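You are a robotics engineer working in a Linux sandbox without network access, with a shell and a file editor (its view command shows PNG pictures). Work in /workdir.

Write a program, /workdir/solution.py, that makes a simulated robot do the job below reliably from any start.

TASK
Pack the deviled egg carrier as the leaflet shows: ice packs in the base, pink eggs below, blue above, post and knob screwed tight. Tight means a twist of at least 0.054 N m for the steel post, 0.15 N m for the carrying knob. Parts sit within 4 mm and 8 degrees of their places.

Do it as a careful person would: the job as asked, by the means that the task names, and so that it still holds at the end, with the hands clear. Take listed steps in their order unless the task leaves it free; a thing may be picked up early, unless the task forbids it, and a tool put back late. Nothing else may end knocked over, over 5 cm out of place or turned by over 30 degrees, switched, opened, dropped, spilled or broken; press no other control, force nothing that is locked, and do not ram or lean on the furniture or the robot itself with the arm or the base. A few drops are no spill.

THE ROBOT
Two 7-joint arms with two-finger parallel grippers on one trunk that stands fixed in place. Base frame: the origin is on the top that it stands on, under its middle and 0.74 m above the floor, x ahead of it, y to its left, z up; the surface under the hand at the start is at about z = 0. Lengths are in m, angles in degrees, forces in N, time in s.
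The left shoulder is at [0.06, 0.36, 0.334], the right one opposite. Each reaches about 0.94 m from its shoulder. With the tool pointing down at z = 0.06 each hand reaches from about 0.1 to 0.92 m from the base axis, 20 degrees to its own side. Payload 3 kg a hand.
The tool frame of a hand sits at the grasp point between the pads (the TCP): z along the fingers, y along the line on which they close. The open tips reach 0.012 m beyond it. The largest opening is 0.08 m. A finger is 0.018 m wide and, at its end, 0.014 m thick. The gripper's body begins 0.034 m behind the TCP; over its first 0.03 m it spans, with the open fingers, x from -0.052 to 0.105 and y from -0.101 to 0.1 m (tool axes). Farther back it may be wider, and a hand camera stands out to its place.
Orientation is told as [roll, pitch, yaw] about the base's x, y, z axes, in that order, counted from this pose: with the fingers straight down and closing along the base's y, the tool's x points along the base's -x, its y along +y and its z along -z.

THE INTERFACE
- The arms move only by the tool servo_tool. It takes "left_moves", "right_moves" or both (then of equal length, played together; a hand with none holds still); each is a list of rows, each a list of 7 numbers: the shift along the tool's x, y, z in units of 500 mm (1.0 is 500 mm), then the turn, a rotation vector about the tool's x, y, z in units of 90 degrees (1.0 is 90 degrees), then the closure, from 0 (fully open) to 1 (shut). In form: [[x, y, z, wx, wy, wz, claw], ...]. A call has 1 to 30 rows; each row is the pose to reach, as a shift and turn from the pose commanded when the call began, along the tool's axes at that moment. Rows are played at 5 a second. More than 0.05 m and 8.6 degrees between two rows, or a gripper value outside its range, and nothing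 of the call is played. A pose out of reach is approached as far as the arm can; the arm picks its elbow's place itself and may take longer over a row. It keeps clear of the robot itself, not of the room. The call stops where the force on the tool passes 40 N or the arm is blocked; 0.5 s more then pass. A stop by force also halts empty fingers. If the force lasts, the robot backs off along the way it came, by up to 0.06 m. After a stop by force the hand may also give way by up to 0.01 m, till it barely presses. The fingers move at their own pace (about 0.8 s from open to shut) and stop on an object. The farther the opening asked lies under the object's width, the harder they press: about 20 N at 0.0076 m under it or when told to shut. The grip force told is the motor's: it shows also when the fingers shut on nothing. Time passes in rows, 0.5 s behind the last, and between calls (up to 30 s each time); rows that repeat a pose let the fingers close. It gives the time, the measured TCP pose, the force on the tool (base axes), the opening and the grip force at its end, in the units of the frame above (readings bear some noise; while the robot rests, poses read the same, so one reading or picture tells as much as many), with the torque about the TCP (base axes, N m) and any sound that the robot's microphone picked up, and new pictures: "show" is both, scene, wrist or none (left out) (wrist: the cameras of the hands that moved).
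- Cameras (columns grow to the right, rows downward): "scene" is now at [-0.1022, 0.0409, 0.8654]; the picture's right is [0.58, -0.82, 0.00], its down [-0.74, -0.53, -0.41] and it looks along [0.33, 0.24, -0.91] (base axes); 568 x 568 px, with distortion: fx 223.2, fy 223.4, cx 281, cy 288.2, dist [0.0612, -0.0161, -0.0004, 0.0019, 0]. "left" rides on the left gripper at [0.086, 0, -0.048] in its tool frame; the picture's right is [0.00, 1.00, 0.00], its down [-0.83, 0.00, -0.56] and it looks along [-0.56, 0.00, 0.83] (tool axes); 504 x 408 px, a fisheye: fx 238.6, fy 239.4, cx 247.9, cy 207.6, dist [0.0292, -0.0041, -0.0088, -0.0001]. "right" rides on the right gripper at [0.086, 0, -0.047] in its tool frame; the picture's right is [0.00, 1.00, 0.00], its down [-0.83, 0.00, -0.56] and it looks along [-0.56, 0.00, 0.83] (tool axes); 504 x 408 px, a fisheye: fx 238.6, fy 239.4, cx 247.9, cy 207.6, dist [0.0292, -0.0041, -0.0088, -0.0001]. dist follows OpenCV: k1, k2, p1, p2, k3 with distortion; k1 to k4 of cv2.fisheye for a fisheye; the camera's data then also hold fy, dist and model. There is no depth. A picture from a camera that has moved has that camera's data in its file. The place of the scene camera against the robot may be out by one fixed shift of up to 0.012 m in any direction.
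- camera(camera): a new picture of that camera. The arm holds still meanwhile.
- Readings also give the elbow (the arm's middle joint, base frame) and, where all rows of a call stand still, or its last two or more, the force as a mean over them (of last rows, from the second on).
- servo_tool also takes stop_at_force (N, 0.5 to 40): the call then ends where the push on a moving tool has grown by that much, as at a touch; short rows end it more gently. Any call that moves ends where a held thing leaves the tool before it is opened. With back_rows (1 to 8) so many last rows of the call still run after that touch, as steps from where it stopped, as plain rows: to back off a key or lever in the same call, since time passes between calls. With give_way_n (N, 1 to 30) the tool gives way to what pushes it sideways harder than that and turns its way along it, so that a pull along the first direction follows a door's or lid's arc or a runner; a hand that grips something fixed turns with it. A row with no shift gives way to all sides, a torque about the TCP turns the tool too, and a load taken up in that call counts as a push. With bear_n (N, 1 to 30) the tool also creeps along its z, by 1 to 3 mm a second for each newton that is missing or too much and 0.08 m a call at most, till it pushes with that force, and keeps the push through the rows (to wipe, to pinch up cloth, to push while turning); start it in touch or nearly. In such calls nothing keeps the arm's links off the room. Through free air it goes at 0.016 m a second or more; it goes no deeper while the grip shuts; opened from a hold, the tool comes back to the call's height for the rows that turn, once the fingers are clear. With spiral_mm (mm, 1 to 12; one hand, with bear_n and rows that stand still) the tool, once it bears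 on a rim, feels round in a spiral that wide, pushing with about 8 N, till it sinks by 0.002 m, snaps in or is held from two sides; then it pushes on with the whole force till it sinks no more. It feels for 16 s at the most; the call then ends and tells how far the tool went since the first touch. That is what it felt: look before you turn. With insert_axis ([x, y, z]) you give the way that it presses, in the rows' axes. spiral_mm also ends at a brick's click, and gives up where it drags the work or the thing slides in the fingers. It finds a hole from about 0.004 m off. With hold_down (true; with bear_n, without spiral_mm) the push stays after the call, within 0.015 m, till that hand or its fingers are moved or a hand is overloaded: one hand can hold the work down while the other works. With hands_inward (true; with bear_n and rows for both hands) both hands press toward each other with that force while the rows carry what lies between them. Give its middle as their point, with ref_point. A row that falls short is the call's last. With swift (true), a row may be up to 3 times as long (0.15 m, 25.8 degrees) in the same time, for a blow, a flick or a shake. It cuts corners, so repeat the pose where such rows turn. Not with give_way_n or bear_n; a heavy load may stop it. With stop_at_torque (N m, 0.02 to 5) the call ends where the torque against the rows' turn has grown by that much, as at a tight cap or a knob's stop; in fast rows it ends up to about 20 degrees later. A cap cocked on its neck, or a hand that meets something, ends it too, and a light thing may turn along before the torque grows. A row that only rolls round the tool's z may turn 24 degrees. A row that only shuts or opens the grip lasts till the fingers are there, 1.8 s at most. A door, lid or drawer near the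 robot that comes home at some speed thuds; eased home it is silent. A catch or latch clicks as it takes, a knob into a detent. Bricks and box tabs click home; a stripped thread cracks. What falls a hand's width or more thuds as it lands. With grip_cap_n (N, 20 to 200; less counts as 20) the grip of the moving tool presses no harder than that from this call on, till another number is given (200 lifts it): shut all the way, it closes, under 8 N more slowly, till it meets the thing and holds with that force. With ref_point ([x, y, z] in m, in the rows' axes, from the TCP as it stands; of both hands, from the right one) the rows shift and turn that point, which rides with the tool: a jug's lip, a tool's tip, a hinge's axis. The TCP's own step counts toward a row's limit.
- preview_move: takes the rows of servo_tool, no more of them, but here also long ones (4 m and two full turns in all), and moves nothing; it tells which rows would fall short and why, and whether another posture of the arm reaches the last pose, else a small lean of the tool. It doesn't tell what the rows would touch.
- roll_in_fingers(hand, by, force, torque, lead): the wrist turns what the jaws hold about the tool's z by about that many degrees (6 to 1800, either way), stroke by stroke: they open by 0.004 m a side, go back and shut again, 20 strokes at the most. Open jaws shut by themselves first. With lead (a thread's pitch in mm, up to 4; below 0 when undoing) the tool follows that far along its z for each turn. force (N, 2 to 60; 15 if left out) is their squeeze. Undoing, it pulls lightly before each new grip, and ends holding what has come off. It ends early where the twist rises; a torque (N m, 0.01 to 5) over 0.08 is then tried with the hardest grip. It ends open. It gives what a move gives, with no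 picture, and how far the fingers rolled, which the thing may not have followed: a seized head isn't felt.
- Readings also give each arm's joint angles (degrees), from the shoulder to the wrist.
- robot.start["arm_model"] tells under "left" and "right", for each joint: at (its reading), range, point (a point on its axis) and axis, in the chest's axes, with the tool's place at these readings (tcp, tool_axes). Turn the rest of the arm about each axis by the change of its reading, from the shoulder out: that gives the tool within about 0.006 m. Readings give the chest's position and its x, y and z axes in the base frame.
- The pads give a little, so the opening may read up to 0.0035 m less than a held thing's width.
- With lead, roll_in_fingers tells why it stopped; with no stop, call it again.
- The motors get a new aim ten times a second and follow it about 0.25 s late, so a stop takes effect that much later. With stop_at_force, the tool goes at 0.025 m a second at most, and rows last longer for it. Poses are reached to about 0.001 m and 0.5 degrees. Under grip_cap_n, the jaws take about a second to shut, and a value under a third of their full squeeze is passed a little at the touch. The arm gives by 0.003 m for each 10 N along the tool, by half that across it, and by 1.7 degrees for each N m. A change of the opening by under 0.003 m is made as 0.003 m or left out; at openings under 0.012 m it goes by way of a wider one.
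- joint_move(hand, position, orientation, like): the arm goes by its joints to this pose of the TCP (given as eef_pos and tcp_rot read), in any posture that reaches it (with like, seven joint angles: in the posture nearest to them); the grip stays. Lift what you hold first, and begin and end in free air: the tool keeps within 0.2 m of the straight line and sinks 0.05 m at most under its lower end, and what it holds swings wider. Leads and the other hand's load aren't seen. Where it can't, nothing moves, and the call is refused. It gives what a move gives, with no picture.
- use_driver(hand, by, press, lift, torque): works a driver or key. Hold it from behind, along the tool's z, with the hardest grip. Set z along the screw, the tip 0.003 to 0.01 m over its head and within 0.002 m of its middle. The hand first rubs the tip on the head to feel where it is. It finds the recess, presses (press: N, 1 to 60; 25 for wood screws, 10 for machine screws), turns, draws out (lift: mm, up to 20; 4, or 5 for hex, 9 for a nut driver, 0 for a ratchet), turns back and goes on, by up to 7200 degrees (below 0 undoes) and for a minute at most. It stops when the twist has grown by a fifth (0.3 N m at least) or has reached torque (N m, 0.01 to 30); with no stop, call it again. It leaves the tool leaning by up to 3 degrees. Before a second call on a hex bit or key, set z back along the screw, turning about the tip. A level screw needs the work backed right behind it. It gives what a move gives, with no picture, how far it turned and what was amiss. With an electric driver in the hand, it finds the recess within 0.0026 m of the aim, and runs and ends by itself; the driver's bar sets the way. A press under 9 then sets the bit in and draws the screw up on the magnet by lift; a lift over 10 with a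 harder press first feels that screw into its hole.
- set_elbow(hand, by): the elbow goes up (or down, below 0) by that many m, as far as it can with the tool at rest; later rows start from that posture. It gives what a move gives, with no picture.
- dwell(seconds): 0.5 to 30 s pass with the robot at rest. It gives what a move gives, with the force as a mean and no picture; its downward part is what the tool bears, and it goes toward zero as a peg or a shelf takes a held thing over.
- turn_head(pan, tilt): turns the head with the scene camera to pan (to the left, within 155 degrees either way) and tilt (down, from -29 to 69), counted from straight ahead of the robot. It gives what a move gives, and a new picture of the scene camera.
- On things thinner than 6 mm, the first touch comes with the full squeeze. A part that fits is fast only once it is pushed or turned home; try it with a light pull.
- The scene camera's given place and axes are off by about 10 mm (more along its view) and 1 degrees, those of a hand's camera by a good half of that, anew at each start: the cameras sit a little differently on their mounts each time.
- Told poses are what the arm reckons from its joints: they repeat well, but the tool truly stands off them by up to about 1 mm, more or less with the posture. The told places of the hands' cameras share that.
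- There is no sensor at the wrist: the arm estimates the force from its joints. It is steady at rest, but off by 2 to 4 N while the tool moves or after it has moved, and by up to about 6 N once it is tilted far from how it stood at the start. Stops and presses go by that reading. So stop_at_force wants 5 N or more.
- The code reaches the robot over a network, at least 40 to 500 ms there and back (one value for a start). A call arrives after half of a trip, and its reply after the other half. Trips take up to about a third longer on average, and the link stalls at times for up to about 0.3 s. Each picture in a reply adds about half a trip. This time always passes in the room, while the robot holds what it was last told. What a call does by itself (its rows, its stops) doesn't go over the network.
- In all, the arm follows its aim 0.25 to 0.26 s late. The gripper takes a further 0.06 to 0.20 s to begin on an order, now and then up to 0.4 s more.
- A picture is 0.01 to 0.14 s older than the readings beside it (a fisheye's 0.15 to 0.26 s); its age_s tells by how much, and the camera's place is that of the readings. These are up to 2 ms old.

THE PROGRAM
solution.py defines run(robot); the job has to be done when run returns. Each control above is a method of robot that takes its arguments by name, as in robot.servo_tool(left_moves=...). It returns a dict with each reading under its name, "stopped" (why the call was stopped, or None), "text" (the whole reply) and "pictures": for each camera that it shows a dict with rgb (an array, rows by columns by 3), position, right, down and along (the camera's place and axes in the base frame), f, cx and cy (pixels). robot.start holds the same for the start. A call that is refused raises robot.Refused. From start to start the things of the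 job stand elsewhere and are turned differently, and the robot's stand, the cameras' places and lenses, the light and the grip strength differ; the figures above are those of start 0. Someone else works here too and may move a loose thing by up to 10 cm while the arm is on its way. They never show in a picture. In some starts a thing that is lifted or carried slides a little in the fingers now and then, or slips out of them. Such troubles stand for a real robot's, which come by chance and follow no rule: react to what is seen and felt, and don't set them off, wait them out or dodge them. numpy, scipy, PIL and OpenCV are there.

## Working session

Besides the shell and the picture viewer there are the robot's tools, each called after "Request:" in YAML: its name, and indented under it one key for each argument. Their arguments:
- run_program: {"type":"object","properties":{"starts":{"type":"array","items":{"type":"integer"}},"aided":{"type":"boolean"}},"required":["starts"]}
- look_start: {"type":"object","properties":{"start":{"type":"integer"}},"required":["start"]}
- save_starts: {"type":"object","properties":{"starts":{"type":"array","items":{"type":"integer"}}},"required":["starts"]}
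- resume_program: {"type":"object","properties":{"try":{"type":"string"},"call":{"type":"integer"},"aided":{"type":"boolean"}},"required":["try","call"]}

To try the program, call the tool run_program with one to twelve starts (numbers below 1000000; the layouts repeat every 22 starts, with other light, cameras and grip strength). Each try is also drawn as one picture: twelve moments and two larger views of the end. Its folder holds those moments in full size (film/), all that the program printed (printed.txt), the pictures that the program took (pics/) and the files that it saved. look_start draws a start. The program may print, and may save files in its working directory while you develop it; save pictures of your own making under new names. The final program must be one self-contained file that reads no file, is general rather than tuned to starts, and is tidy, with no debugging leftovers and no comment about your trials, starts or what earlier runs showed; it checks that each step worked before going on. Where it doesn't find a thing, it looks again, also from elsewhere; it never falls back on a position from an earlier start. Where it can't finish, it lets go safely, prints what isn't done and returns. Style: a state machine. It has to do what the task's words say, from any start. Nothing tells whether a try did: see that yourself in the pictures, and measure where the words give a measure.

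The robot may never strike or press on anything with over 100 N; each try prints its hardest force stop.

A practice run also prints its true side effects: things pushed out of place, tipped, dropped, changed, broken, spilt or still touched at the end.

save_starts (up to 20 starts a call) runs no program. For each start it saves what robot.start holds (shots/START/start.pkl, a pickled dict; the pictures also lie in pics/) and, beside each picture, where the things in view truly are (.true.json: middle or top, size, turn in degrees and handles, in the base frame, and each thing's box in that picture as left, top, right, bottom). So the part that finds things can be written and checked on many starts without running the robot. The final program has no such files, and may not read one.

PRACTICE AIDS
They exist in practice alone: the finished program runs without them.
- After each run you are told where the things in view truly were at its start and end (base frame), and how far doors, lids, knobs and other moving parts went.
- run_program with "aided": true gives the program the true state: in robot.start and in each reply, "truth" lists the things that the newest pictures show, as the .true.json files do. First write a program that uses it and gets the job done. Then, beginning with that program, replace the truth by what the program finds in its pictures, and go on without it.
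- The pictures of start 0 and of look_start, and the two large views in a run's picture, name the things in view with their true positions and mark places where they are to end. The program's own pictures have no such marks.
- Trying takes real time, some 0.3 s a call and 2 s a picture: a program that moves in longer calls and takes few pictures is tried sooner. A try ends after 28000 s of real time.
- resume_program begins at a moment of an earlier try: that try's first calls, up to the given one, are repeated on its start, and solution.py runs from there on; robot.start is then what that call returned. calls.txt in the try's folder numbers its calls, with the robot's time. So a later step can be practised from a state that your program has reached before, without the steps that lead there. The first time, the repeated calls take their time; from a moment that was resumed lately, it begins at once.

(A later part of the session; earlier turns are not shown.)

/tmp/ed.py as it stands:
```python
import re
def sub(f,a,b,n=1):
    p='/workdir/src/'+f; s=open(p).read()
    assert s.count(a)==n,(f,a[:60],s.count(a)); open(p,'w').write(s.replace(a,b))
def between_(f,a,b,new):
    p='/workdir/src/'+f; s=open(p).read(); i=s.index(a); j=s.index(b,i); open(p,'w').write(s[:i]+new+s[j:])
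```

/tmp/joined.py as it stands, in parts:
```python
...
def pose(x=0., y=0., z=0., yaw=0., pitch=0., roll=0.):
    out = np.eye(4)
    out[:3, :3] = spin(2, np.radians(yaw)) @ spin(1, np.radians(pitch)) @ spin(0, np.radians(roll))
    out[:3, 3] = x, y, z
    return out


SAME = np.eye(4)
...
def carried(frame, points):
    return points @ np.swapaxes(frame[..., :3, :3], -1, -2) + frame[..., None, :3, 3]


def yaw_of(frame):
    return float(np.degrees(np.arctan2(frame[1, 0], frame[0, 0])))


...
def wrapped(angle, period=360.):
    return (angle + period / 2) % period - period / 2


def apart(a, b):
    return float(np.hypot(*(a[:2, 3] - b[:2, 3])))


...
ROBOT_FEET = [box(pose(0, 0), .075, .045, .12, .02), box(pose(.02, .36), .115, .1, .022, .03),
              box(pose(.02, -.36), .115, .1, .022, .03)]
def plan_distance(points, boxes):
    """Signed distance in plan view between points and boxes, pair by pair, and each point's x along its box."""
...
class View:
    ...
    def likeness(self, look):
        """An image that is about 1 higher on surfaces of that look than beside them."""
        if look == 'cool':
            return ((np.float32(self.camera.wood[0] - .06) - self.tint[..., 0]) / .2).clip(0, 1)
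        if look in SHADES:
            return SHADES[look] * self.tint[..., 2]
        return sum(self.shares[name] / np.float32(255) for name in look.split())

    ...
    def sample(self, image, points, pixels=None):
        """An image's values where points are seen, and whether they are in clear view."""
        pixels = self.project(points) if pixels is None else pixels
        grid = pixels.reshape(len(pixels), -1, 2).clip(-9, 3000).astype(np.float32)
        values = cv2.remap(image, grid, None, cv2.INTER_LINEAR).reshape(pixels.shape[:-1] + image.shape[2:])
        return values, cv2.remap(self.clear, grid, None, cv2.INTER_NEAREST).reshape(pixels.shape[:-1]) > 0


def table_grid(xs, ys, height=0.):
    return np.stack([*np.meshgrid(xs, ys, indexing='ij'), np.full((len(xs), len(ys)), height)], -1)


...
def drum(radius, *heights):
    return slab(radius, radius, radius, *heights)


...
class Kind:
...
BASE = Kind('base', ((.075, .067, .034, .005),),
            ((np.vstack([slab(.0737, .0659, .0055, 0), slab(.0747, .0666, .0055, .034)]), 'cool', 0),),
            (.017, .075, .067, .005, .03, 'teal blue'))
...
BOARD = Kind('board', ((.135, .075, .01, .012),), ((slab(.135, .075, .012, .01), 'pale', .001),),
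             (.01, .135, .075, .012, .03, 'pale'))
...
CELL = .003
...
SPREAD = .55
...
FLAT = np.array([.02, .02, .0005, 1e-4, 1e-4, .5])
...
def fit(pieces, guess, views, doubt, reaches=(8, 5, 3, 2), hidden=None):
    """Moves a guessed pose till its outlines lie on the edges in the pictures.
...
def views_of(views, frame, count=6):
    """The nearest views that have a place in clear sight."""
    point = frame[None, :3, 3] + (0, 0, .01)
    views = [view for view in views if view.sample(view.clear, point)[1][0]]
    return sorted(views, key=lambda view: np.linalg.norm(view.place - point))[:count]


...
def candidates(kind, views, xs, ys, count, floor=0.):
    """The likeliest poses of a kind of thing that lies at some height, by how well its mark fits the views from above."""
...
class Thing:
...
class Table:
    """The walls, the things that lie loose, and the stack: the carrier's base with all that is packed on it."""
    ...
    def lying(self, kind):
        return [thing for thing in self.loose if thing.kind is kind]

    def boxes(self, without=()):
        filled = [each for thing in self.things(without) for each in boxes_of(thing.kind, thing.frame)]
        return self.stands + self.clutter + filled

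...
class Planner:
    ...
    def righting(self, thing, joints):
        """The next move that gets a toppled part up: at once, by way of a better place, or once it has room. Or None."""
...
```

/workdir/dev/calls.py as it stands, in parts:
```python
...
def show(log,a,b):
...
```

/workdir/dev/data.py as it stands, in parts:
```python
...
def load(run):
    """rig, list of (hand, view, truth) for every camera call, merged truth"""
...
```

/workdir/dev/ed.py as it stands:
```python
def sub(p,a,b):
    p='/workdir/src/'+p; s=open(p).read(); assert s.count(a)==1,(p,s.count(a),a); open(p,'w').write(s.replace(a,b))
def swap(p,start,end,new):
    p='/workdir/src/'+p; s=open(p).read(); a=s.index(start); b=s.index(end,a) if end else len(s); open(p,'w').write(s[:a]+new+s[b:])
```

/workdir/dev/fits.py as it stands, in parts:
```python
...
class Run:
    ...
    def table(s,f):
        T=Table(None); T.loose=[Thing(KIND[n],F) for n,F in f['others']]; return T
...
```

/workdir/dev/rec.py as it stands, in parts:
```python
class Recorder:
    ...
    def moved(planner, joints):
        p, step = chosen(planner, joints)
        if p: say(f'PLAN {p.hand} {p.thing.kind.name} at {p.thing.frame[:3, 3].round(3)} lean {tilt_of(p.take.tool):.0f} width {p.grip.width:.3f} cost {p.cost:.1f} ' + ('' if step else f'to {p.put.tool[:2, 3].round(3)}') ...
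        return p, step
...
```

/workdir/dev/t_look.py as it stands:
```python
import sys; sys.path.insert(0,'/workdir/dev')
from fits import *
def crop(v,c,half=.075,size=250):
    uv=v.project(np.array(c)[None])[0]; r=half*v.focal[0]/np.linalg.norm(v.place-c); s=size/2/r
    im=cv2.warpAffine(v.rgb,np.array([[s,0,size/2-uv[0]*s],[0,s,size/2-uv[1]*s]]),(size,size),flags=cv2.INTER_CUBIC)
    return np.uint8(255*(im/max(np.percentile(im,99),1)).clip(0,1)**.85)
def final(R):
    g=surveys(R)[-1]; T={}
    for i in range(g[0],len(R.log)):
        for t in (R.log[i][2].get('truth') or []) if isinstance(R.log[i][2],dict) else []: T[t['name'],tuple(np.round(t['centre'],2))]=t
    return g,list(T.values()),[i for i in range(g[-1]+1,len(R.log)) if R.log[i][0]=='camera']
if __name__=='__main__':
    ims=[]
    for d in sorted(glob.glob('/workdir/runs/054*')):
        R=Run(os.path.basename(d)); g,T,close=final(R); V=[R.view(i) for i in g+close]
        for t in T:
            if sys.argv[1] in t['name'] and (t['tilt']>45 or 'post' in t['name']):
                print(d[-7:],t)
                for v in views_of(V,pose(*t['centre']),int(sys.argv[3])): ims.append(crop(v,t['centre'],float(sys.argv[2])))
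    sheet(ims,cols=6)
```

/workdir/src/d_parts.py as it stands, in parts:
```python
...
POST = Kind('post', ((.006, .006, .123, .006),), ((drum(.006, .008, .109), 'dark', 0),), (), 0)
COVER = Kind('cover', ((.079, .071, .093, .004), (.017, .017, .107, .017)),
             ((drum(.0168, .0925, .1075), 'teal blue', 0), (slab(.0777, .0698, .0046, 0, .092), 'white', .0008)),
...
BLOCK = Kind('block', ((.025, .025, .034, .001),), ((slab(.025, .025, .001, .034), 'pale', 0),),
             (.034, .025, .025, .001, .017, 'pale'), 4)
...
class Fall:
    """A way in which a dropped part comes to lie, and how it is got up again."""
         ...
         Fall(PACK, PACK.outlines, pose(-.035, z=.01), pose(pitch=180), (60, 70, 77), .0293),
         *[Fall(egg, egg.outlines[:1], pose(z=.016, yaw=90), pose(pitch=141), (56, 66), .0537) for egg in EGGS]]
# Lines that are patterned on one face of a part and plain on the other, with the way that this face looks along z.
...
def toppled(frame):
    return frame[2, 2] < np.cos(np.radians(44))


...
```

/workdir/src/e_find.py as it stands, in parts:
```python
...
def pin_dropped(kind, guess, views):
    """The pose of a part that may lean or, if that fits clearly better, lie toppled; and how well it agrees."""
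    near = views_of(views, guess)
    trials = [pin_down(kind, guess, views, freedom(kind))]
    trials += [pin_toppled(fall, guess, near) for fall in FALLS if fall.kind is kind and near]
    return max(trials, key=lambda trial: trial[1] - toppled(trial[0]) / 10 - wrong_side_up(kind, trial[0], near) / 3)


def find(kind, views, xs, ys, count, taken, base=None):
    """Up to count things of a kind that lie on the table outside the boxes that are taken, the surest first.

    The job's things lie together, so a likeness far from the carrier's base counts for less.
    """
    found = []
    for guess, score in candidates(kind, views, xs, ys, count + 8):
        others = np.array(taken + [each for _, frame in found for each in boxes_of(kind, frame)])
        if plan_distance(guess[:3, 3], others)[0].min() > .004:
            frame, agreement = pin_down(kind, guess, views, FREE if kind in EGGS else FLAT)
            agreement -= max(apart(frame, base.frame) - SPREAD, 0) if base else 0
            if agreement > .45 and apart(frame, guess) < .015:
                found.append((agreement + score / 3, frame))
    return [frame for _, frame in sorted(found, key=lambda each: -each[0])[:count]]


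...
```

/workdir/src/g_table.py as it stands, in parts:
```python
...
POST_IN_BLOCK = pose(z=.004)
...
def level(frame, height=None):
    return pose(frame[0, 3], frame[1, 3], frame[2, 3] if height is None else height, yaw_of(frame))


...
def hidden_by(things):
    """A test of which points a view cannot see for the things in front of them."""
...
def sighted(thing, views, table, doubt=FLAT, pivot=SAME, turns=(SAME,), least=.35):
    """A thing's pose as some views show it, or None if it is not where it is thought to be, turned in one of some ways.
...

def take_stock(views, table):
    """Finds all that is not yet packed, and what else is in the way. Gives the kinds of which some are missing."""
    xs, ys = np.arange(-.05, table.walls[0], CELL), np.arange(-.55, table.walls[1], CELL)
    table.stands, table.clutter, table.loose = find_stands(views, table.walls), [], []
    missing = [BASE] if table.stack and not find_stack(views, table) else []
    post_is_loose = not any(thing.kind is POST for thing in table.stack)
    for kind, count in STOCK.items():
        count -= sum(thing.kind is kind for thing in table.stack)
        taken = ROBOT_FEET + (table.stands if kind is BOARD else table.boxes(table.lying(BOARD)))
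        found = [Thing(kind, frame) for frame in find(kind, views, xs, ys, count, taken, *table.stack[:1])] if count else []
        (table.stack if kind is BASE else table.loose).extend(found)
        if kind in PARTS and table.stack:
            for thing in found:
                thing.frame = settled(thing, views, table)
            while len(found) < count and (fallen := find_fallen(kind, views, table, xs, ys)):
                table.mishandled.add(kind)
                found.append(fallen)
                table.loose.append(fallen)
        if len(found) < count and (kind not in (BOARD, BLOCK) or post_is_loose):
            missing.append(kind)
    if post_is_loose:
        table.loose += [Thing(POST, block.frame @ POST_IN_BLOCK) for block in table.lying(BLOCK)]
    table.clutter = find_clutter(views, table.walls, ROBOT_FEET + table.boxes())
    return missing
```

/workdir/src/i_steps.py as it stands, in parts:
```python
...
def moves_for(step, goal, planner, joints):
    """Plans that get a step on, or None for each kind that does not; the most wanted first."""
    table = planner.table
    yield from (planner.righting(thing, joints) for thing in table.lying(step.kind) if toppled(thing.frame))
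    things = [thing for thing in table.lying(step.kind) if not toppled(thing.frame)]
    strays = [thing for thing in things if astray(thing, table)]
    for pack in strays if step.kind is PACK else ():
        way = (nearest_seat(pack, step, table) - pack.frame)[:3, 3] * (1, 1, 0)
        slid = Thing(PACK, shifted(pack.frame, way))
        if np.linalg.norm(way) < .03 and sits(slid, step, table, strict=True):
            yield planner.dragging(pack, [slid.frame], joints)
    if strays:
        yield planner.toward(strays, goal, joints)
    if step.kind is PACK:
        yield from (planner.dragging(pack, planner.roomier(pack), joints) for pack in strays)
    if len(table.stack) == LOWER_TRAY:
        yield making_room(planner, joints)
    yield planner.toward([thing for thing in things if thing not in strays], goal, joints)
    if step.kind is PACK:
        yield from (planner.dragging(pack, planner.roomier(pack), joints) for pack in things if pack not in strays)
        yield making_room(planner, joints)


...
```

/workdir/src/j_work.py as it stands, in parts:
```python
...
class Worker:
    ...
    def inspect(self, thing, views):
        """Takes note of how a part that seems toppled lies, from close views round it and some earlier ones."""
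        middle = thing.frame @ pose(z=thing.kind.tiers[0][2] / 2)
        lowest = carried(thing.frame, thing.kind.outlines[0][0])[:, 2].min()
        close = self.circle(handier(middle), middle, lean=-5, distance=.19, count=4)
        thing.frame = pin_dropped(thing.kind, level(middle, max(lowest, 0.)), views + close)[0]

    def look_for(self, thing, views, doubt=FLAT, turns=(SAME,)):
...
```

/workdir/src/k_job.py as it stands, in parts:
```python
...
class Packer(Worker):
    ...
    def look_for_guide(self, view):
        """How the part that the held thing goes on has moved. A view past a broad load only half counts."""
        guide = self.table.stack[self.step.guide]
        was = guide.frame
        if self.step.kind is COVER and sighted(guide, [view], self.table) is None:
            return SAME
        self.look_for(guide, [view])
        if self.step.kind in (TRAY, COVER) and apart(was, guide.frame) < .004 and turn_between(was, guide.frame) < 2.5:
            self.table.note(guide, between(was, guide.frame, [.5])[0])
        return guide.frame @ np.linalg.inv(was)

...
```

View /workdir/v/a.png

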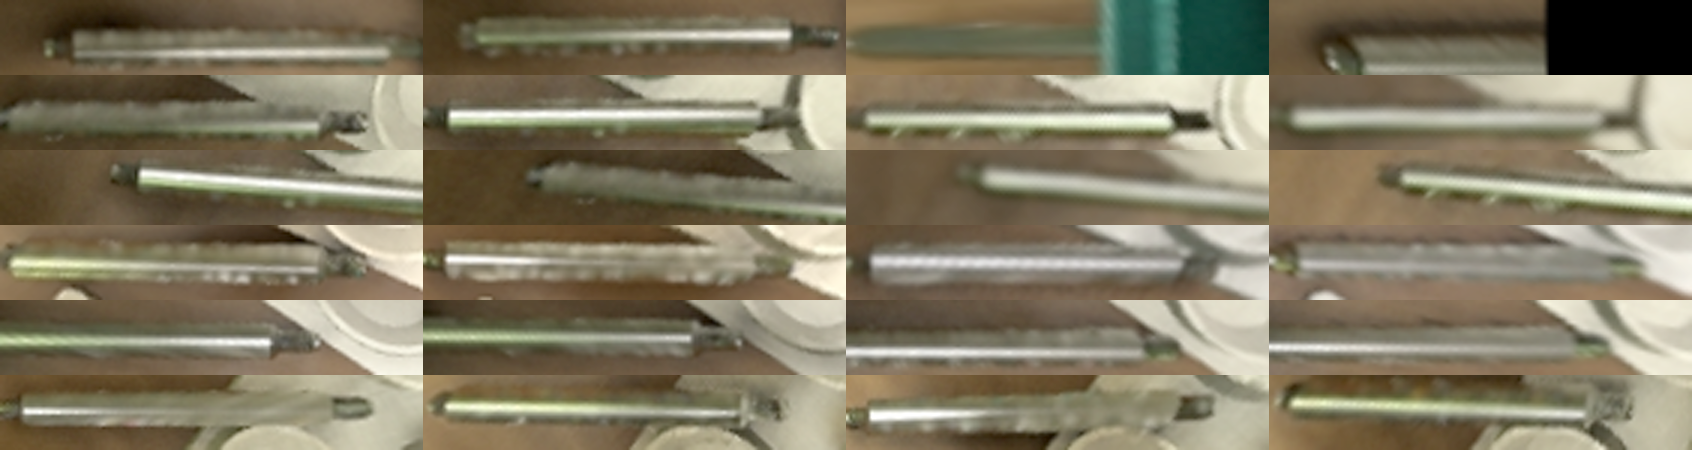

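```bash
cd /workdir && cp v/a.png v/rod_prof.png && python3 dev/t_look.py post .1 3 | cut -c1-200 && cp v/a.png v/b.png && cp v/rod_prof.png v/a.png
```

```text
_start0 {'name': 'steel post', 'centre': [0.322, 0.287, 0.006], 'size': [0.012, 0.012, 0.123], 'yaw': 3.0, 'tilt': 90, 'foot_top_z': [-0.002, 0.014]}
_start1 {'name': 'steel post', 'centre': [0.253, -0.076, 0.016], 'size': [0.012, 0.012, 0.123], 'yaw': -158.0, 'tilt': 90, 'foot_top_z': [0.007, 0.024]}
start10 {'name': 'steel post', 'centre': [0.288, 0.185, 0.008], 'size': [0.012, 0.012, 0.123], 'yaw': 60.0, 'tilt': 88, 'foot_top_z': [-0.001, 0.017]}
start15 {'name': 'steel post', 'centre': [0.356, 0.34, 0.006], 'size': [0.012, 0.012, 0.123], 'yaw': 160.0, 'tilt': 90, 'foot_top_z': [-0.001, 0.014]}
start16 {'name': 'steel post', 'centre': [0.32, 0.212, 0.062], 'size': [0.012, 0.012, 0.123], 'yaw': -58.0, 'tilt': 0, 'foot_top_z': [0.0, 0.123]}
_start4 {'name': 'steel post', 'centre': [0.29, 0.157, 0.013], 'size': [0.012, 0.012, 0.123], 'yaw': -65.0, 'tilt': 83, 'foot_top_z': [-0.002, 0.027]}
_start6 {'name': 'steel post', 'centre': [0.328, 0.3, 0.006], 'size': [0.012, 0.012, 0.123], 'yaw': 164.0, 'tilt': 90, 'foot_top_z': [-0.002, 0.014]}
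_start9 {'name': 'steel post', 'centre': [0.336, -0.138, 0.008], 'size': [0.012, 0.012, 0.123], 'yaw': 132.0, 'tilt': 88, 'foot_top_z': [0.0, 0.017]}
```

View /workdir/v/b.png

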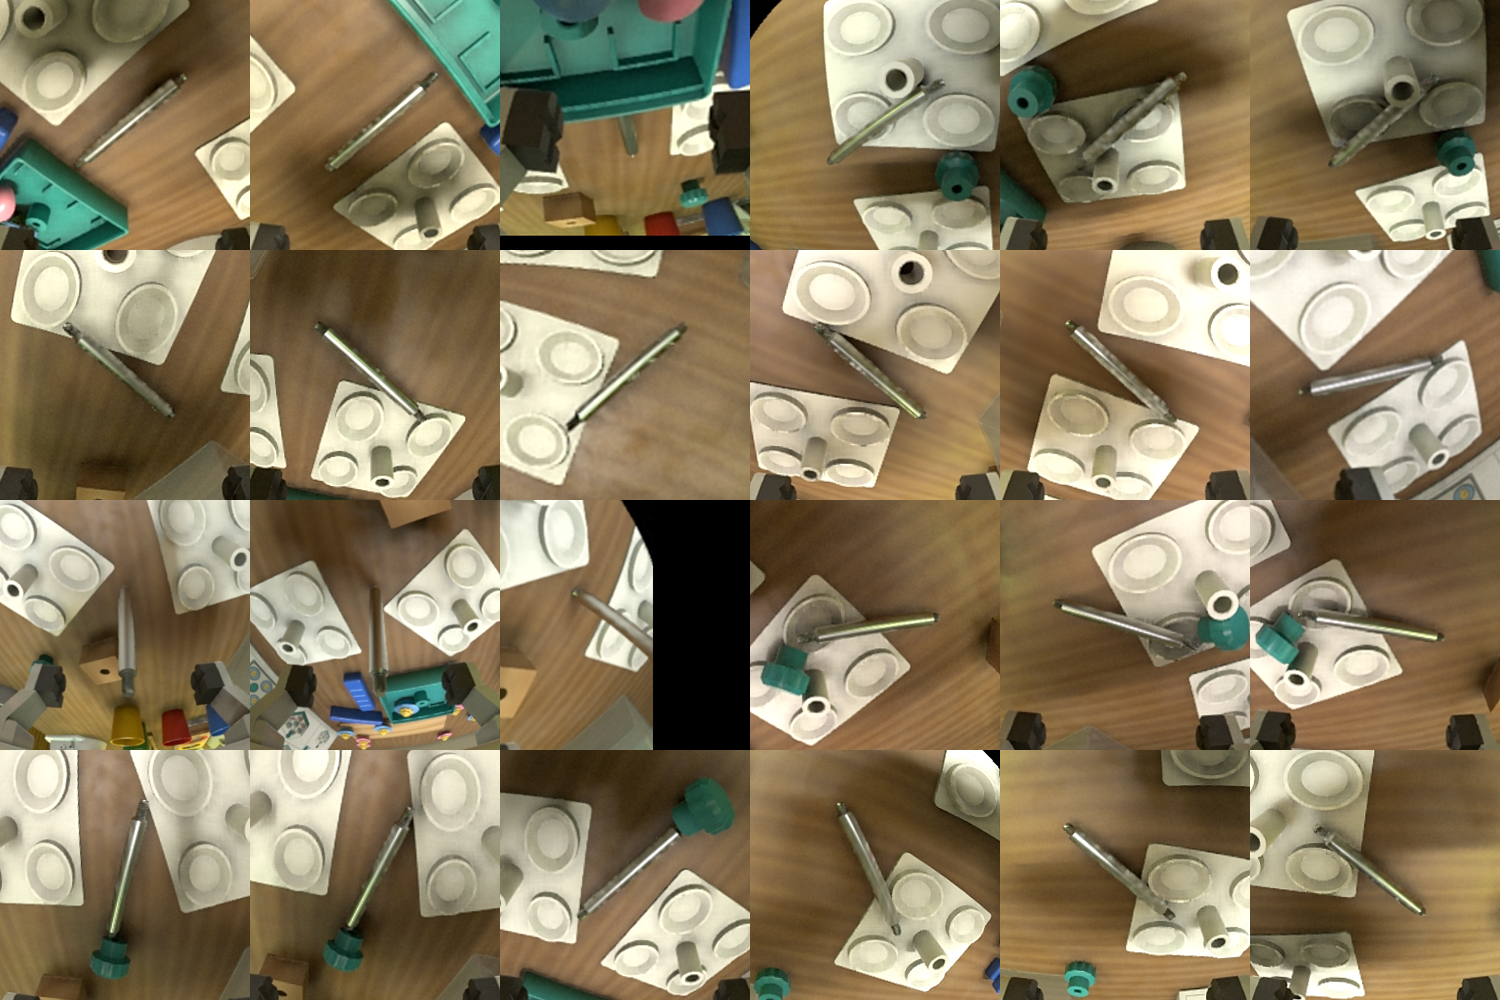

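```bash
cd /workdir && for d in runs/*; do if [ -f $d/notes.txt ] && ! grep -q "DROP\|trouble?" $d/notes.txt; then grep -H "slipped out\|left the tool" $d/notes.txt; fi; done | sed 's/notes.txt: *[0-9]* *//' | cut -c1-150; echo; ls runs | wc -l; grep -l "post is in place" runs/*/notes.txt | wc -l; grep -l "knob is in place" runs/*/notes.txt | wc -l
```

```text
runs/027_start0/178 s  trouble in take: the lift was stopped: stopped in row 1 (left hand): the held thing left the tool; the commanded pose is now th
runs/027_start0/250 s  trouble in take: the lift was stopped: stopped in row 1 (left hand): the held thing left the tool; the commanded pose is now th
runs/027_start7/148 s  trouble in take: the blue egg has slipped out of the fingers
runs/027_start7/339 s  trouble in take: the pink egg has slipped out of the fingers
runs/031_start0/866 s  trouble in take: the pink egg has slipped out of the fingers
runs/031_start0/958 s  trouble in take: the pink egg has slipped out of the fingers
runs/031_start2/280 s  trouble in take: the pink egg has slipped out of the fingers
runs/031_start2/592 s  trouble in take: the pink egg has slipped out of the fingers
runs/031_start7/850 s  trouble in put: the pink egg has slipped out of the fingers
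runs/031_start7/927 s  trouble in take: the pink egg has slipped out of the fingers
runs/042_start0/777 s  trouble in take: the blue egg has slipped out of the fingers
runs/042_start17/344 s  trouble in take: the pink egg has slipped out of the fingers
runs/044_start0/316 s  trouble in take: the pink egg has slipped out of the fingers
runs/044_start13/769 s  trouble in take: the blue egg has slipped out of the fingers
runs/044_start17/195 s  trouble in take: the blue egg has slipped out of the fingers
runs/044_start17/842 s  trouble in take: the blue egg has slipped out of the fingers
runs/044_start18/356 s  trouble in take: the pink egg has slipped out of the fingers
runs/044_start2/116 s  trouble in take: the ice pack has slipped out of the fingers
runs/044_start2/233 s  trouble in put: the left arm was stopped on its way: stopped (left hand): the held thing left the tool; the commanded pose is n
runs/044_start2/233 s  trouble in recover: the ice pack has slipped out of the fingers
runs/044_start5/282 s  trouble in take: the pink egg has slipped out of the fingers
runs/048_start190/243 s  trouble in put: the left arm was stopped on its way: stopped (left hand): the held thing left the tool; the commanded pose is
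runs/048_start190/243 s  trouble in recover: the tray has slipped out of the fingers
runs/048_start190/360 s  trouble in take: the tray has slipped out of the fingers
runs/048_start261/225 s  trouble in take: the base has slipped out of the fingers
runs/049_start334/266 s  trouble in take: the base has slipped out of the fingers
runs/049_start451/178 s  trouble in put: the left arm was stopped on its way: stopped (left hand): the held thing left the tool; the commanded pose is
runs/049_start451/178 s  trouble in recover: the ice pack has slipped out of the fingers
runs/052_start557/162 s  trouble in take: the ice pack has slipped out of the fingers
runs/052_start557/569 s  trouble in take: the post has slipped out of the fingers
runs/052_start586/442 s  trouble in put: the pink egg has slipped out of the fingers
runs/052_start613/330 s  trouble in put: the pink egg has slipped out of the fingers
runs/052_start613/684 s  trouble in put: the blue egg has slipped out of the fingers
runs/052_start641/434 s  trouble in take: the pink egg has slipped out of the fingers
runs/053_start683/233 s  trouble in put: the right arm was stopped on its way: stopped (right hand): the held thing left the tool; the commanded pose 
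runs/053_start683/233 s  trouble in recover: the tray has slipped out of the fingers
runs/053_start832/178 s  trouble in put: the right arm was stopped on its way: stopped (right hand): the held thing left the tool; the commanded pose 
runs/053_start832/178 s  trouble in recover: the ice pack has slipped out of the fingers
runs/053_start832/801 s  trouble in put: the right arm was stopped on its way: stopped (right hand): the held thing left the tool; the commanded pose 
runs/053_start832/801 s  trouble in recover: the cover has slipped out of the fingers

166
40
35
```

```bash
cd /workdir && cat > dev/t_rod2.py <<'E'
import sys,time; sys.path.insert(0,'/workdir/dev')
from t_look import *
LIE=pose(-.0615,0,.006,pitch=90)
ROD=Kind('rod',((.0615,.006,.012,.003),),((carried(LIE,drum(.0055,-.02,.143)),'cool',0),),(.006,.058,.007,.003,.02,'cool'))
def steps_along(frame, views):
    xs=np.arange(-.11,.1101,.001); total=[]
    for view in views:
        toward=(view.place-frame[:3,3])@frame[:3,:3]-(0,0,.006); turn=np.arctan2(toward[1],toward[2])
        line=table_grid(xs,np.array([-.002,0,.002,-.011,-.009,.009,.011]),.005)
        tint,seen=view.sample(view.tint,carried(frame@pose(z=.006,roll=-np.degrees(turn)),line))
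        tint=tint*(3,3,1)
        step=np.linalg.norm(np.roll(tint,-1,0)-np.roll(tint,1,0),axis=-1)
        total.append((step[:,:3].mean(1)-step[:,3:].mean(1)).clip(0,.5)*seen.all(1))
    return xs,cv2.GaussianBlur(np.mean(total,0)[None],(0,0),1)[0]
ims=[]
for d in sorted(glob.glob('/workdir/runs/054*')):
    R=Run(os.path.basename(d)); g,T,close=final(R); V=[R.view(i) for i in g]; C=[R.view(i) for i in close]
    t=[t for t in T if 'post' in t['name']][0]
    loose,base,walls,stands,clutter=pickle.load(open(d+'/table.pkl','rb'))
    tb=Table(walls); tb.stands=stands; tb.loose=[Thing(KIND[k],f) for k,f in loose if k!='post']; tb.stack=[Thing(BASE,base)]
    xs, ys = np.arange(-.05, walls[0], CELL), np.arange(-.55, walls[1], CELL); taken=np.array(ROBOT_FEET+tb.boxes(tb.lying(BOARD)))
    c=[(g_,s) for g_,s in candidates(ROD,V,xs,ys,90) if plan_distance(g_[:3,3],taken)[0].min()>.004 and apart(g_,base)<SPREAD]
    print(d[-7:],t['centre'],t['yaw'],t['tilt'],[(round(float(s),2),int(1000*apart(g_,pose(*t['centre'])))) for g_,s in c[:4]])
    if not c or apart(c[0][0],pose(*t['centre']))>.05: continue
    F=c[0][0]; W=views_of(V+C,F,4)
    F,a,n=fit(ROD.outlines,F,W,FLAT*(.01,1,1,1,1,1),(9,7,5,3,2))
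    e=np.linalg.inv(F)@(*t['centre'],1)-(0,0,.006,1)
    x,E=steps_along(F,W)
    at=lambda p: np.interp(p,x,E)
    S=np.arange(-.04,.0401,.001); sc=[(sum(w*at(S+dr*(p-.0615)) for p,w in ((0,1),(.008,1),(.109,1),(.123,1)))) for dr in (1,-1)]
    print('   agree %.2f err'%a,(e[:3]*1000).round(1),'yaw err %.1f'%wrapped(yaw_of(F)-t['yaw']-90,180),'dirs',[(round(float(s.max()),2),int(round(1000*S[s.argmax()]))) for s in sc],'yaw',round(yaw_of(F)))
    rows=[]
    for v in W:
        P=np.stack([np.stack([x,np.full_like(x,y),np.full_like(x,.006)],1) for y in np.arange(-.012,.0121,.001)])
        rows.append(cv2.resize(v.sample(v.rgb,carried(F,P))[0],None,fx=2,fy=2,interpolation=cv2.INTER_CUBIC))
    plot=np.full((60,len(x)*2,3),255,np.uint8); cv2.polylines(plot,[np.int32(np.column_stack([np.arange(len(x))*2,58-E*180]))],False,(0,0,0))
    ims.append(np.vstack(rows+[plot]))
ims+= [ims[0]*0]*(-len(ims)%3)
im=np.vstack([np.hstack(ims[i:i+3]) for i in range(0,len(ims),3)]); cv2.imwrite('/workdir/v/a.png',np.uint8(255*(im/255)**.7)[...,::-1])
E
python3 dev/t_rod2.py
```

```text
_start0 [0.322, 0.287, 0.006] 3.0 90 [(0.46, 5), (0.34, 36), (0.33, 27), (0.27, 232)]
   agree 0.37 err [6.1 1.7 0. ] yaw err -1.2 dirs [(0.83, 8), (0.55, 1)] yaw 92
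_start1 [0.253, -0.076, 0.016] -158.0 90 [(0.38, 286), (0.32, 371), (0.29, 354)]
start10 [0.288, 0.185, 0.008] 60.0 88 [(0.44, 1), (0.42, 703), (0.39, 730), (0.35, 673)]
   agree 0.28 err [0.9 1.7 1.9] yaw err 0.5 dirs [(0.94, 2), (0.6, -4)] yaw 150
start15 [0.356, 0.34, 0.006] 160.0 90 [(0.45, 36), (0.42, 2), (0.32, 30), (0.28, 257)]
   agree 0.41 err [-36.7   0.3  -0.1] yaw err -1.0 dirs [(1.14, -37), (0.73, -37)] yaw 69
start16 [0.32, 0.212, 0.062] -58.0 0 [(0.3, 727)]
_start4 [0.29, 0.157, 0.013] -65.0 83 [(0.37, 780), (0.33, 789), (0.32, 773), (0.3, 485)]
_start6 [0.328, 0.3, 0.006] 164.0 90 [(0.4, 18), (0.32, 513), (0.26, 338)]
   agree 0.34 err [-18.1   0.   -0. ] yaw err -0.5 dirs [(0.91, -19), (0.67, -25)] yaw 73
_start9 [0.336, -0.138, 0.008] 132.0 88 [(0.4, 4), (0.38, 295), (0.34, 355), (0.33, 36)]
   agree 0.18 err [4.2 1.3 2.1] yaw err 1.9 dirs [(0.83, 5), (0.61, -1)] yaw 44
```

View /workdir/v/a.png

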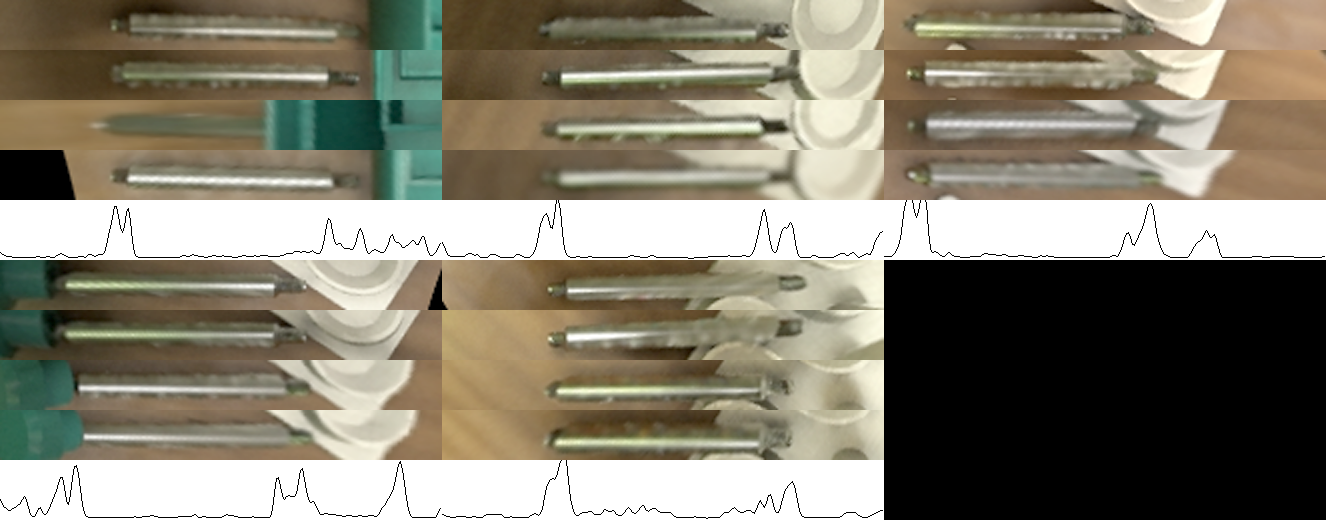

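```bash
cd /workdir && cp -r src dev/src_before_rod && cat > /tmp/e1.py <<'E'
import sys; sys.path.insert(0,'/workdir/dev')
from ed import *
sub('d_parts.py', """COVER = Kind('cover',""", """POST_STEPS = np.array([0, .008, .109, .123])  # where its two unlike threads begin and end
ROD = Kind('lying post', (), ((carried(pose(z=.006, pitch=90), drum(.0055, -.08, .08)), 'cool', 0),),
           (.006, .058, .007, .003, .02, 'cool'))
COVER = Kind('cover',""")
sub('d_parts.py', """         *[Fall(egg,""", """         Fall(POST, POST.outlines, pose(-.0085, z=.08), pose(pitch=90), (), .0113),
         *[Fall(egg,""")
sub('e_find.py', '''def find(kind, views, xs, ys, count, taken, base=None):''', '''def pin_lying_post(guess, views):
    """The pose of a post that lies along a level pose's x, and how clearly the steps at its threads show."""
    views, xs, steps = views_of(views, guess, 4), np.arange(-.11, .1101, .001), []
    axis = fit(ROD.outlines, guess, views, FLAT * (.01, 1, 1, 1, 1, 1), (9, 7, 5, 3, 2))[0] @ pose(z=.006)
    strip = table_grid(xs, np.array([-.002, 0, .002, -.011, -.009, .009, .011]), .005)
    for view in views:
        _, side, up = (view.place - axis[:3, 3]) @ axis[:3, :3]
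        tint, seen = view.sample(view.tint, carried(axis @ pose(roll=np.degrees(np.arctan2(-side, up))), strip))
        change = 2 * np.linalg.norm(np.gradient(tint * (3, 3, 1), axis=0), axis=-1)
        steps.append((change[:, :3].mean(1) - change[:, 3:].mean(1)).clip(0, .5) * seen.all(1))
    steps = cv2.GaussianBlur(np.mean(steps, 0)[None], (0, 0), 1)[0]
    clearness, foot, way = max((np.interp(foot + way * POST_STEPS, xs, steps, 0, 0).sum(), foot, way)
                               for foot in xs for way in (1, -1))
    return axis @ pose(foot, yaw=90 - 90 * way, pitch=90), clearness


def find(kind, views, xs, ys, count, taken, base=None):''')
sub('g_table.py', '''def take_stock(views, table):''', '''def find_post(block, views, table, xs, ys):
    """The post stands in its block, unless it may have been dropped, is not seen there and is seen lying."""
    frame = block.frame @ POST_IN_BLOCK
    if POST in table.mishandled and table.stack:
        hidden = hidden_by(table.things())
        if fit(POST.outlines, frame, views_of(views, frame), FLAT / 10, hidden=hidden)[1] < .38:
            taken = np.array(ROBOT_FEET + table.boxes(table.lying(BOARD)))
            guesses = [guess for guess, _ in candidates(ROD, views, xs, ys, 90)
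                       if plan_distance(guess[:3, 3], taken)[0].min() > 0 and apart(guess, table.base.frame) < SPREAD]
            trials = [pin_lying_post(guess, views) for guess in guesses[:8]]
            frame = max([(frame, .45)] + trials, key=lambda trial: trial[1])[0]
    return Thing(POST, frame)


def take_stock(views, table):''')
sub('g_table.py', "table.loose += [Thing(POST, block.frame @ POST_IN_BLOCK) for block in table.lying(BLOCK)]", "table.loose += [find_post(block, views, table, xs, ys) for block in table.lying(BLOCK)]")
sub('i_steps.py', """    yield from (planner.righting(thing, joints) for thing in table.lying(step.kind) if toppled(thing.frame))
    things = [thing for thing in table.lying(step.kind) if not toppled(thing.frame)]
""", """    things = [thing for thing in table.lying(step.kind) if thing.kind is POST or not toppled(thing.frame)]
    yield from (planner.righting(thing, joints) for thing in table.lying(step.kind) if thing not in things)
""")
sub('j_work.py', """        thing.frame = pin_dropped(thing.kind, level(middle, max(lowest, 0.)), views + close)[0]
""", """        if thing.kind is POST:
            thing.frame = pin_lying_post(level(middle @ pose(pitch=-90), 0.), views + close)[0]
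        else:
            thing.frame = pin_dropped(thing.kind, level(middle, max(lowest, 0.)), views + close)[0]
""")
sub('k_job.py', '''        """How the part that the held thing goes on has moved. A view past a broad load only half counts."""
        guide = self.table.stack[self.step.guide]
        was = guide.frame
        if self.step.kind is COVER and sighted(guide, [view], self.table) is None:
            return SAME
''', '''        """How the part that the held thing goes on has moved.

        A view past a broad load only half counts, and one that grazes the table not at all.
        """
        guide = self.table.stack[self.step.guide]
        was = guide.frame
        if view.axes[2, 2] > -.5 or (self.step.kind is COVER and sighted(guide, [view], self.table) is None):
            return SAME
''')
E
python3 /tmp/e1.py && ./build.sh && cat dev/fits.py | head -40; cat dev/resume.py
cat > dev/t_rod3.py <<'E'
import sys,time; sys.path.insert(0,'/workdir/dev')
from t_look import *
for d in sorted(glob.glob('/workdir/runs/054*')):
    R=Run(os.path.basename(d)); g,T,close=final(R); V=[R.view(i) for i in g]; C=[R.view(i) for i in close]
    t=[t for t in T if 'post' in t['name']][0]
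    loose,base,walls,stands,clutter=pickle.load(open(d+'/table.pkl','rb'))
    tb=Table(walls); tb.stands=stands; tb.loose=[Thing(KIND[k],f) for k,f in loose if k!='post']; tb.stack=[Thing(BASE,base)]; tb.mishandled={POST}
    xs, ys = np.arange(-.05, walls[0], CELL), np.arange(-.55, walls[1], CELL); taken=np.array(ROBOT_FEET+tb.boxes(tb.lying(BOARD)))
    gs=[g_ for g_,s in candidates(ROD,V,xs,ys,90) if plan_distance(g_[:3,3],taken)[0].min()>0 and apart(g_,base)<SPREAD]
    tr=[pin_lying_post(g_,V) for g_ in gs[:8]]
    print(d[-7:],t['tilt'],[(round(float(c),2),int(1000*apart(f@pose(z=.0615),pose(*t['centre'])))) for f,c in tr])
    t0=time.time(); p=find_post(tb.lying(BLOCK)[0],V,tb,xs,ys)
    if toppled(p.frame):
        f,c=pin_lying_post(level(p.frame@pose(z=.0615)@pose(pitch=-90),0.),V+C)
        print('    ',p.frame[:3,2].round(2),f[:3,2].round(2),round(c,2),((np.linalg.inv(f)@(*t['centre'],1))[:3]*1000-(0,0,61.5)).round(1),round(time.time()-t0,1))
E
python3 dev/t_rod3.py
```

```text
2621 solution.py
"""fits.py RUN [filter]: the close fits of a run against the truth; replay(run, i) gives what is needed to redo one."""
import sys; sys.path.insert(0,'/workdir/dev')
from data import *
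from calls import rundir, getlog
NAME={v.name:k for k,v in KINDS.items()}; KIND={v.name:v for v in KINDS.values()}
def height(kind): return max(t[2] for t in kind.tiers)
def truth_of(log,i,kind,near):
    L=[t for t in log[i][2].get('truth') or [] if t['name']==NAME[kind.name]]
    return min(L,key=lambda t:np.linalg.norm(np.array(t['centre'])-near[:3,3])) if L else None
def err(kind,F,t):
    if F is None or t is None: return None
    c=(F@(0,0,height(kind)/2,1))[:3]; d=level(F)[:3,:3].T@(c-t['centre'])
    return np.r_[d*1000,wrapped(yaw_of(F)-t['yaw'],360/kind.turns) if kind.turns else 0,tilt_of(F),t['tilt']]
def fmt(e): return 'None' if e is None else '[%5.1f %5.1f %5.1f] yaw %5.1f tilt %4.1f/%4.1f'%tuple(e)
class Run:
    def __init__(s,name):
        s.dir=rundir(name); s.log=getlog(name); s.dev=pickle.load(open(s.dir+'/dev.pkl','rb')); s.fits=s.dev['fits']
        s.rig=Rig(Fake(s.log[0][2]))
        for n,(fix,wood) in s.dev['cams'].items(): s.rig.cameras[n].fix,s.rig.cameras[n].wood=fix,wood
    def view(s,i):
        for _,_,r in s.log[:i+1]: s.rig.state.update(r if isinstance(r,dict) else {})
        n,k,r=s.log[i]; v=s.rig.view_of(k['camera'],r['pictures'][k['camera']]); v.tool=s.rig.tool(k['camera']); v.index=i; return v
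    def table(s,f):
        T=Table(None); T.loose=[Thing(KIND[n],F) for n,F in f['others']]; return T
if __name__=='__main__':
    for name in sys.argv[1].split(','):
        R=Run(name)
        for j,f in enumerate(R.fits):
            i=f['views'][0] if f['views'] else None
            if i is None or len(f['views'])>1: continue
            kind=KIND[f['kind']]; t=truth_of(R.log,i,kind,f['guess'])
            line=f"{j:3d} c{i} s{f['step']} {f['state'][:6]:6s} {'held' if f['held'] else '    '} {f['kind']:9s} guess {fmt(err(kind,f['guess'],t))} | out {fmt(err(kind,f['out'],t))}"
            if len(sys.argv)<3 or all(w in line for w in sys.argv[2:]): print(line)
def draw(view,kind,frames,scale=2):
    im=cv2.resize(view.rgb,None,fx=scale,fy=scale,interpolation=cv2.INTER_CUBIC)
    for F,col in zip(frames,((255,0,0),(0,255,0),(255,255,0))):
        if F is None: continue
        for pts,_,_ in kind.outlines:
            for p in view.project(outline(view,carried(F,pts))[0]): cv2.circle(im,tuple(int(round((x+.5)*scale-.5)) for x in p),1,col,-1)
    return im
"""resume.py RUN TIME [STOP_AT] [probe file]: builds a solution that goes on from the last choose at or before that sim time."""
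import sys,pickle,glob,os
d=sorted(glob.glob(f'/workdir/runs/*{sys.argv[1]}'))[-1]
t,s=[m for m in pickle.load(open(d+'/dev.pkl','rb'))['marks'] if m[0]<=float(sys.argv[2])+1][-1]
call=min((abs(float(l.split()[1])-t),-int(l.split()[0])) for l in open(d+'/calls.txt'))
os.system('/workdir/build.sh >/dev/null')
with open('/workdir/solution.py','a') as f:
    f.write(f'\nRESUME = {s!r}\n')
    if len(sys.argv)>3: f.write(f'STOP_AT = {sys.argv[3]}\n')
    if len(sys.argv)>4: f.write(open(sys.argv[4]).read())
print('try',os.path.basename(d),'call',-call[1],'time',t,'stack',len(s['stack']))
_start0 90 [(0.8, 1), (0.71, 2), (0.81, 1), (0.71, 206), (0.73, 264), (0.28, 358), (0.78, 224), (0.68, 4)]
     [-0.04  1.    0.  ] [-0.03  1.    0.  ] 0.87 [-0.   1.3 -2. ] 0.5
_start1 90 [(0.63, 263), (0.25, 390), (0.46, 159), (0.71, 254), (0.54, 227), (0.15, 378)]
     [ 0.07 -1.    0.  ] [-0.1   0.99 -0.  ] 0.62 [ -10.   -69.1 -210.4] 0.3
start10 88 [(0.25, 445), (0.66, 3), (0.01, 720), (0.01, 765), (0.01, 706), (0.57, 1), (0.25, 445), (0.56, 320)]
     [-0.86  0.5   0.  ] [-0.87  0.49 -0.  ] 0.95 [-1.9  1.8 -1.1] 0.5
start15 90 [(0.77, 2), (0.66, 2), (0.72, 2), (0.22, 234)]
     [0.34 0.94 0.  ] [ 0.36  0.93 -0.  ] 1.17 [0.2 0.2 0.3] 0.4
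start16 0 [(0.01, 743)]
_start4 83 [(0.01, 788), (0.01, 810), (0.01, 776), (0.45, 488), (0.48, 291), (0.01, 764), (0.06, 350)]
     [-0.02 -1.   -0.  ] [-0.07 -1.    0.  ] 0.71 [ -7.  -53.6 260.9] 0.4
_start6 90 [(0.68, 6), (0.73, 6), (0.74, 6), (0.36, 473), (0.53, 331), (0.38, 564)]
     [-0.27 -0.96  0.  ] [ 0.29  0.96 -0.  ] 0.9 [0.  0.2 1.2] 0.5
_start9 88 [(0.49, 1), (0.12, 333), (0.13, 402), (0.97, 347), (0.48, 1), (0.59, 296), (0.56, 244), (0.41, 189)]
     [-0.43  0.9   0.  ] [-0.37  0.93  0.  ] 0.83 [  -2.   208.1 -277.8] 0.4
```

```bash
cd /workdir && cat > /tmp/e2.py <<'E'
import sys; sys.path.insert(0,'/workdir/dev')
from ed import *
swap('e_find.py','def pin_lying_post(', 'def find(kind', '''def pin_lying_post(guess, views):
    """The pose of a post that lies along a level pose's x, and how well its shaft stands out from both sides.

    Its ends are told apart by the steps in colour at its unlike threads.
    """
    views, xs, steps, ridges = views_of(views, guess, 4), np.arange(-.11, .1101, .001), [], []
    axis = fit(ROD.outlines, guess, views, FLAT * (.01, 1, 1, 1, 1, 1), (9, 7, 5, 3, 2))[0] @ pose(z=.006)
    strip = table_grid(xs, np.array([-.002, 0, .002, -.011, -.009, .009, .011]), .005)
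    for view in views:
        _, side, up = (view.place - axis[:3, 3]) @ axis[:3, :3]
        points = carried(axis @ pose(roll=np.degrees(np.arctan2(-side, up))), strip)
        tint, seen = view.sample(view.tint * np.float32((3, 3, 1)), points)
        change = np.linalg.norm(np.gradient(tint, axis=0), axis=-1)
        steps.append((change[:, :3].mean(1) - change[:, 3:].mean(1)).clip(0, .25) * seen.all(1))
        contrast = np.linalg.norm(tint[:, 3:] - tint[:, 1:2], axis=-1).min(1)
        ridges.append((contrast / .4).clip(0, 1) * view.sample(view.likeness('cool'), points)[0][:, 1] * seen.all(1))
    steps, ridge = cv2.GaussianBlur(np.mean(steps, 0)[None], (0, 0), 1)[0], np.mean(ridges, 0)
    shafts = np.convolve(ridge, np.ones(101) / 101, 'same')
    _, foot, way = max((np.interp(foot + way * POST_STEPS, xs, steps, 0, 0).sum() + np.interp(foot + way * .0585, xs, shafts),
                        foot, way) for foot in xs for way in (1, -1))
    return axis @ pose(foot, yaw=90 - 90 * way, pitch=90), np.interp(foot + way * .0585, xs, shafts)


''')
E
python3 /tmp/e2.py && ./build.sh && python3 dev/t_rod3.py
```

```text
2628 solution.py
_start0 90 [(0.88, 1), (0.84, 2), (0.88, 1), (0.64, 206), (0.53, 178), (0.19, 358), (0.44, 224), (0.88, 4)]
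     [ 0.05 -1.    0.  ] [-0.03  1.   -0.  ] 0.83 [-0.   1.5 -1.7] 0.6
_start1 90 [(0.47, 263), (0.27, 390), (0.66, 159), (0.95, 254), (0.85, 273), (0.27, 376)]
     [ 0.07 -1.    0.  ] [-0.1   0.99 -0.  ] 0.84 [ -10.   -69.1 -265.4] 0.5
start10 88 [(0.42, 445), (0.77, 3), (0.24, 682), (0.23, 707), (0.24, 706), (0.88, 1), (0.42, 445), (0.76, 320)]
     [-0.82  0.58  0.  ] [-0.87  0.49 -0.  ] 0.82 [-1.9  1.8 -1.1] 0.6
start15 90 [(0.78, 2), (0.68, 2), (0.72, 2), (0.15, 245)]
     [0.34 0.94 0.  ] [ 0.36  0.93 -0.  ] 0.84 [0.2 0.2 0.3] 0.5
start16 0 [(0.21, 717)]
_start4 83 [(0.21, 772), (0.27, 788), (0.22, 771), (0.44, 481), (0.71, 291), (0.21, 765), (0.15, 350)]
     [-0.02 -1.   -0.  ] [-0.07 -1.    0.  ] 0.68 [ -7.  -53.6 260.9] 0.6
_start6 90 [(0.64, 6), (0.72, 6), (0.73, 6), (0.5, 517), (0.72, 331), (0.48, 513)]
     [-0.27 -0.96  0.  ] [ 0.29  0.96 -0.  ] 0.88 [0.  0.2 1.2] 0.5
_start9 88 [(0.81, 1), (0.24, 335), (0.43, 358), (0.58, 347), (0.81, 1), (0.27, 296), (0.74, 215), (0.36, 180)]
     [ 0.76  0.66 -0.  ] [ 0.75  0.66 -0.  ] 0.88 [-2.   1.   0.1] 0.5
```

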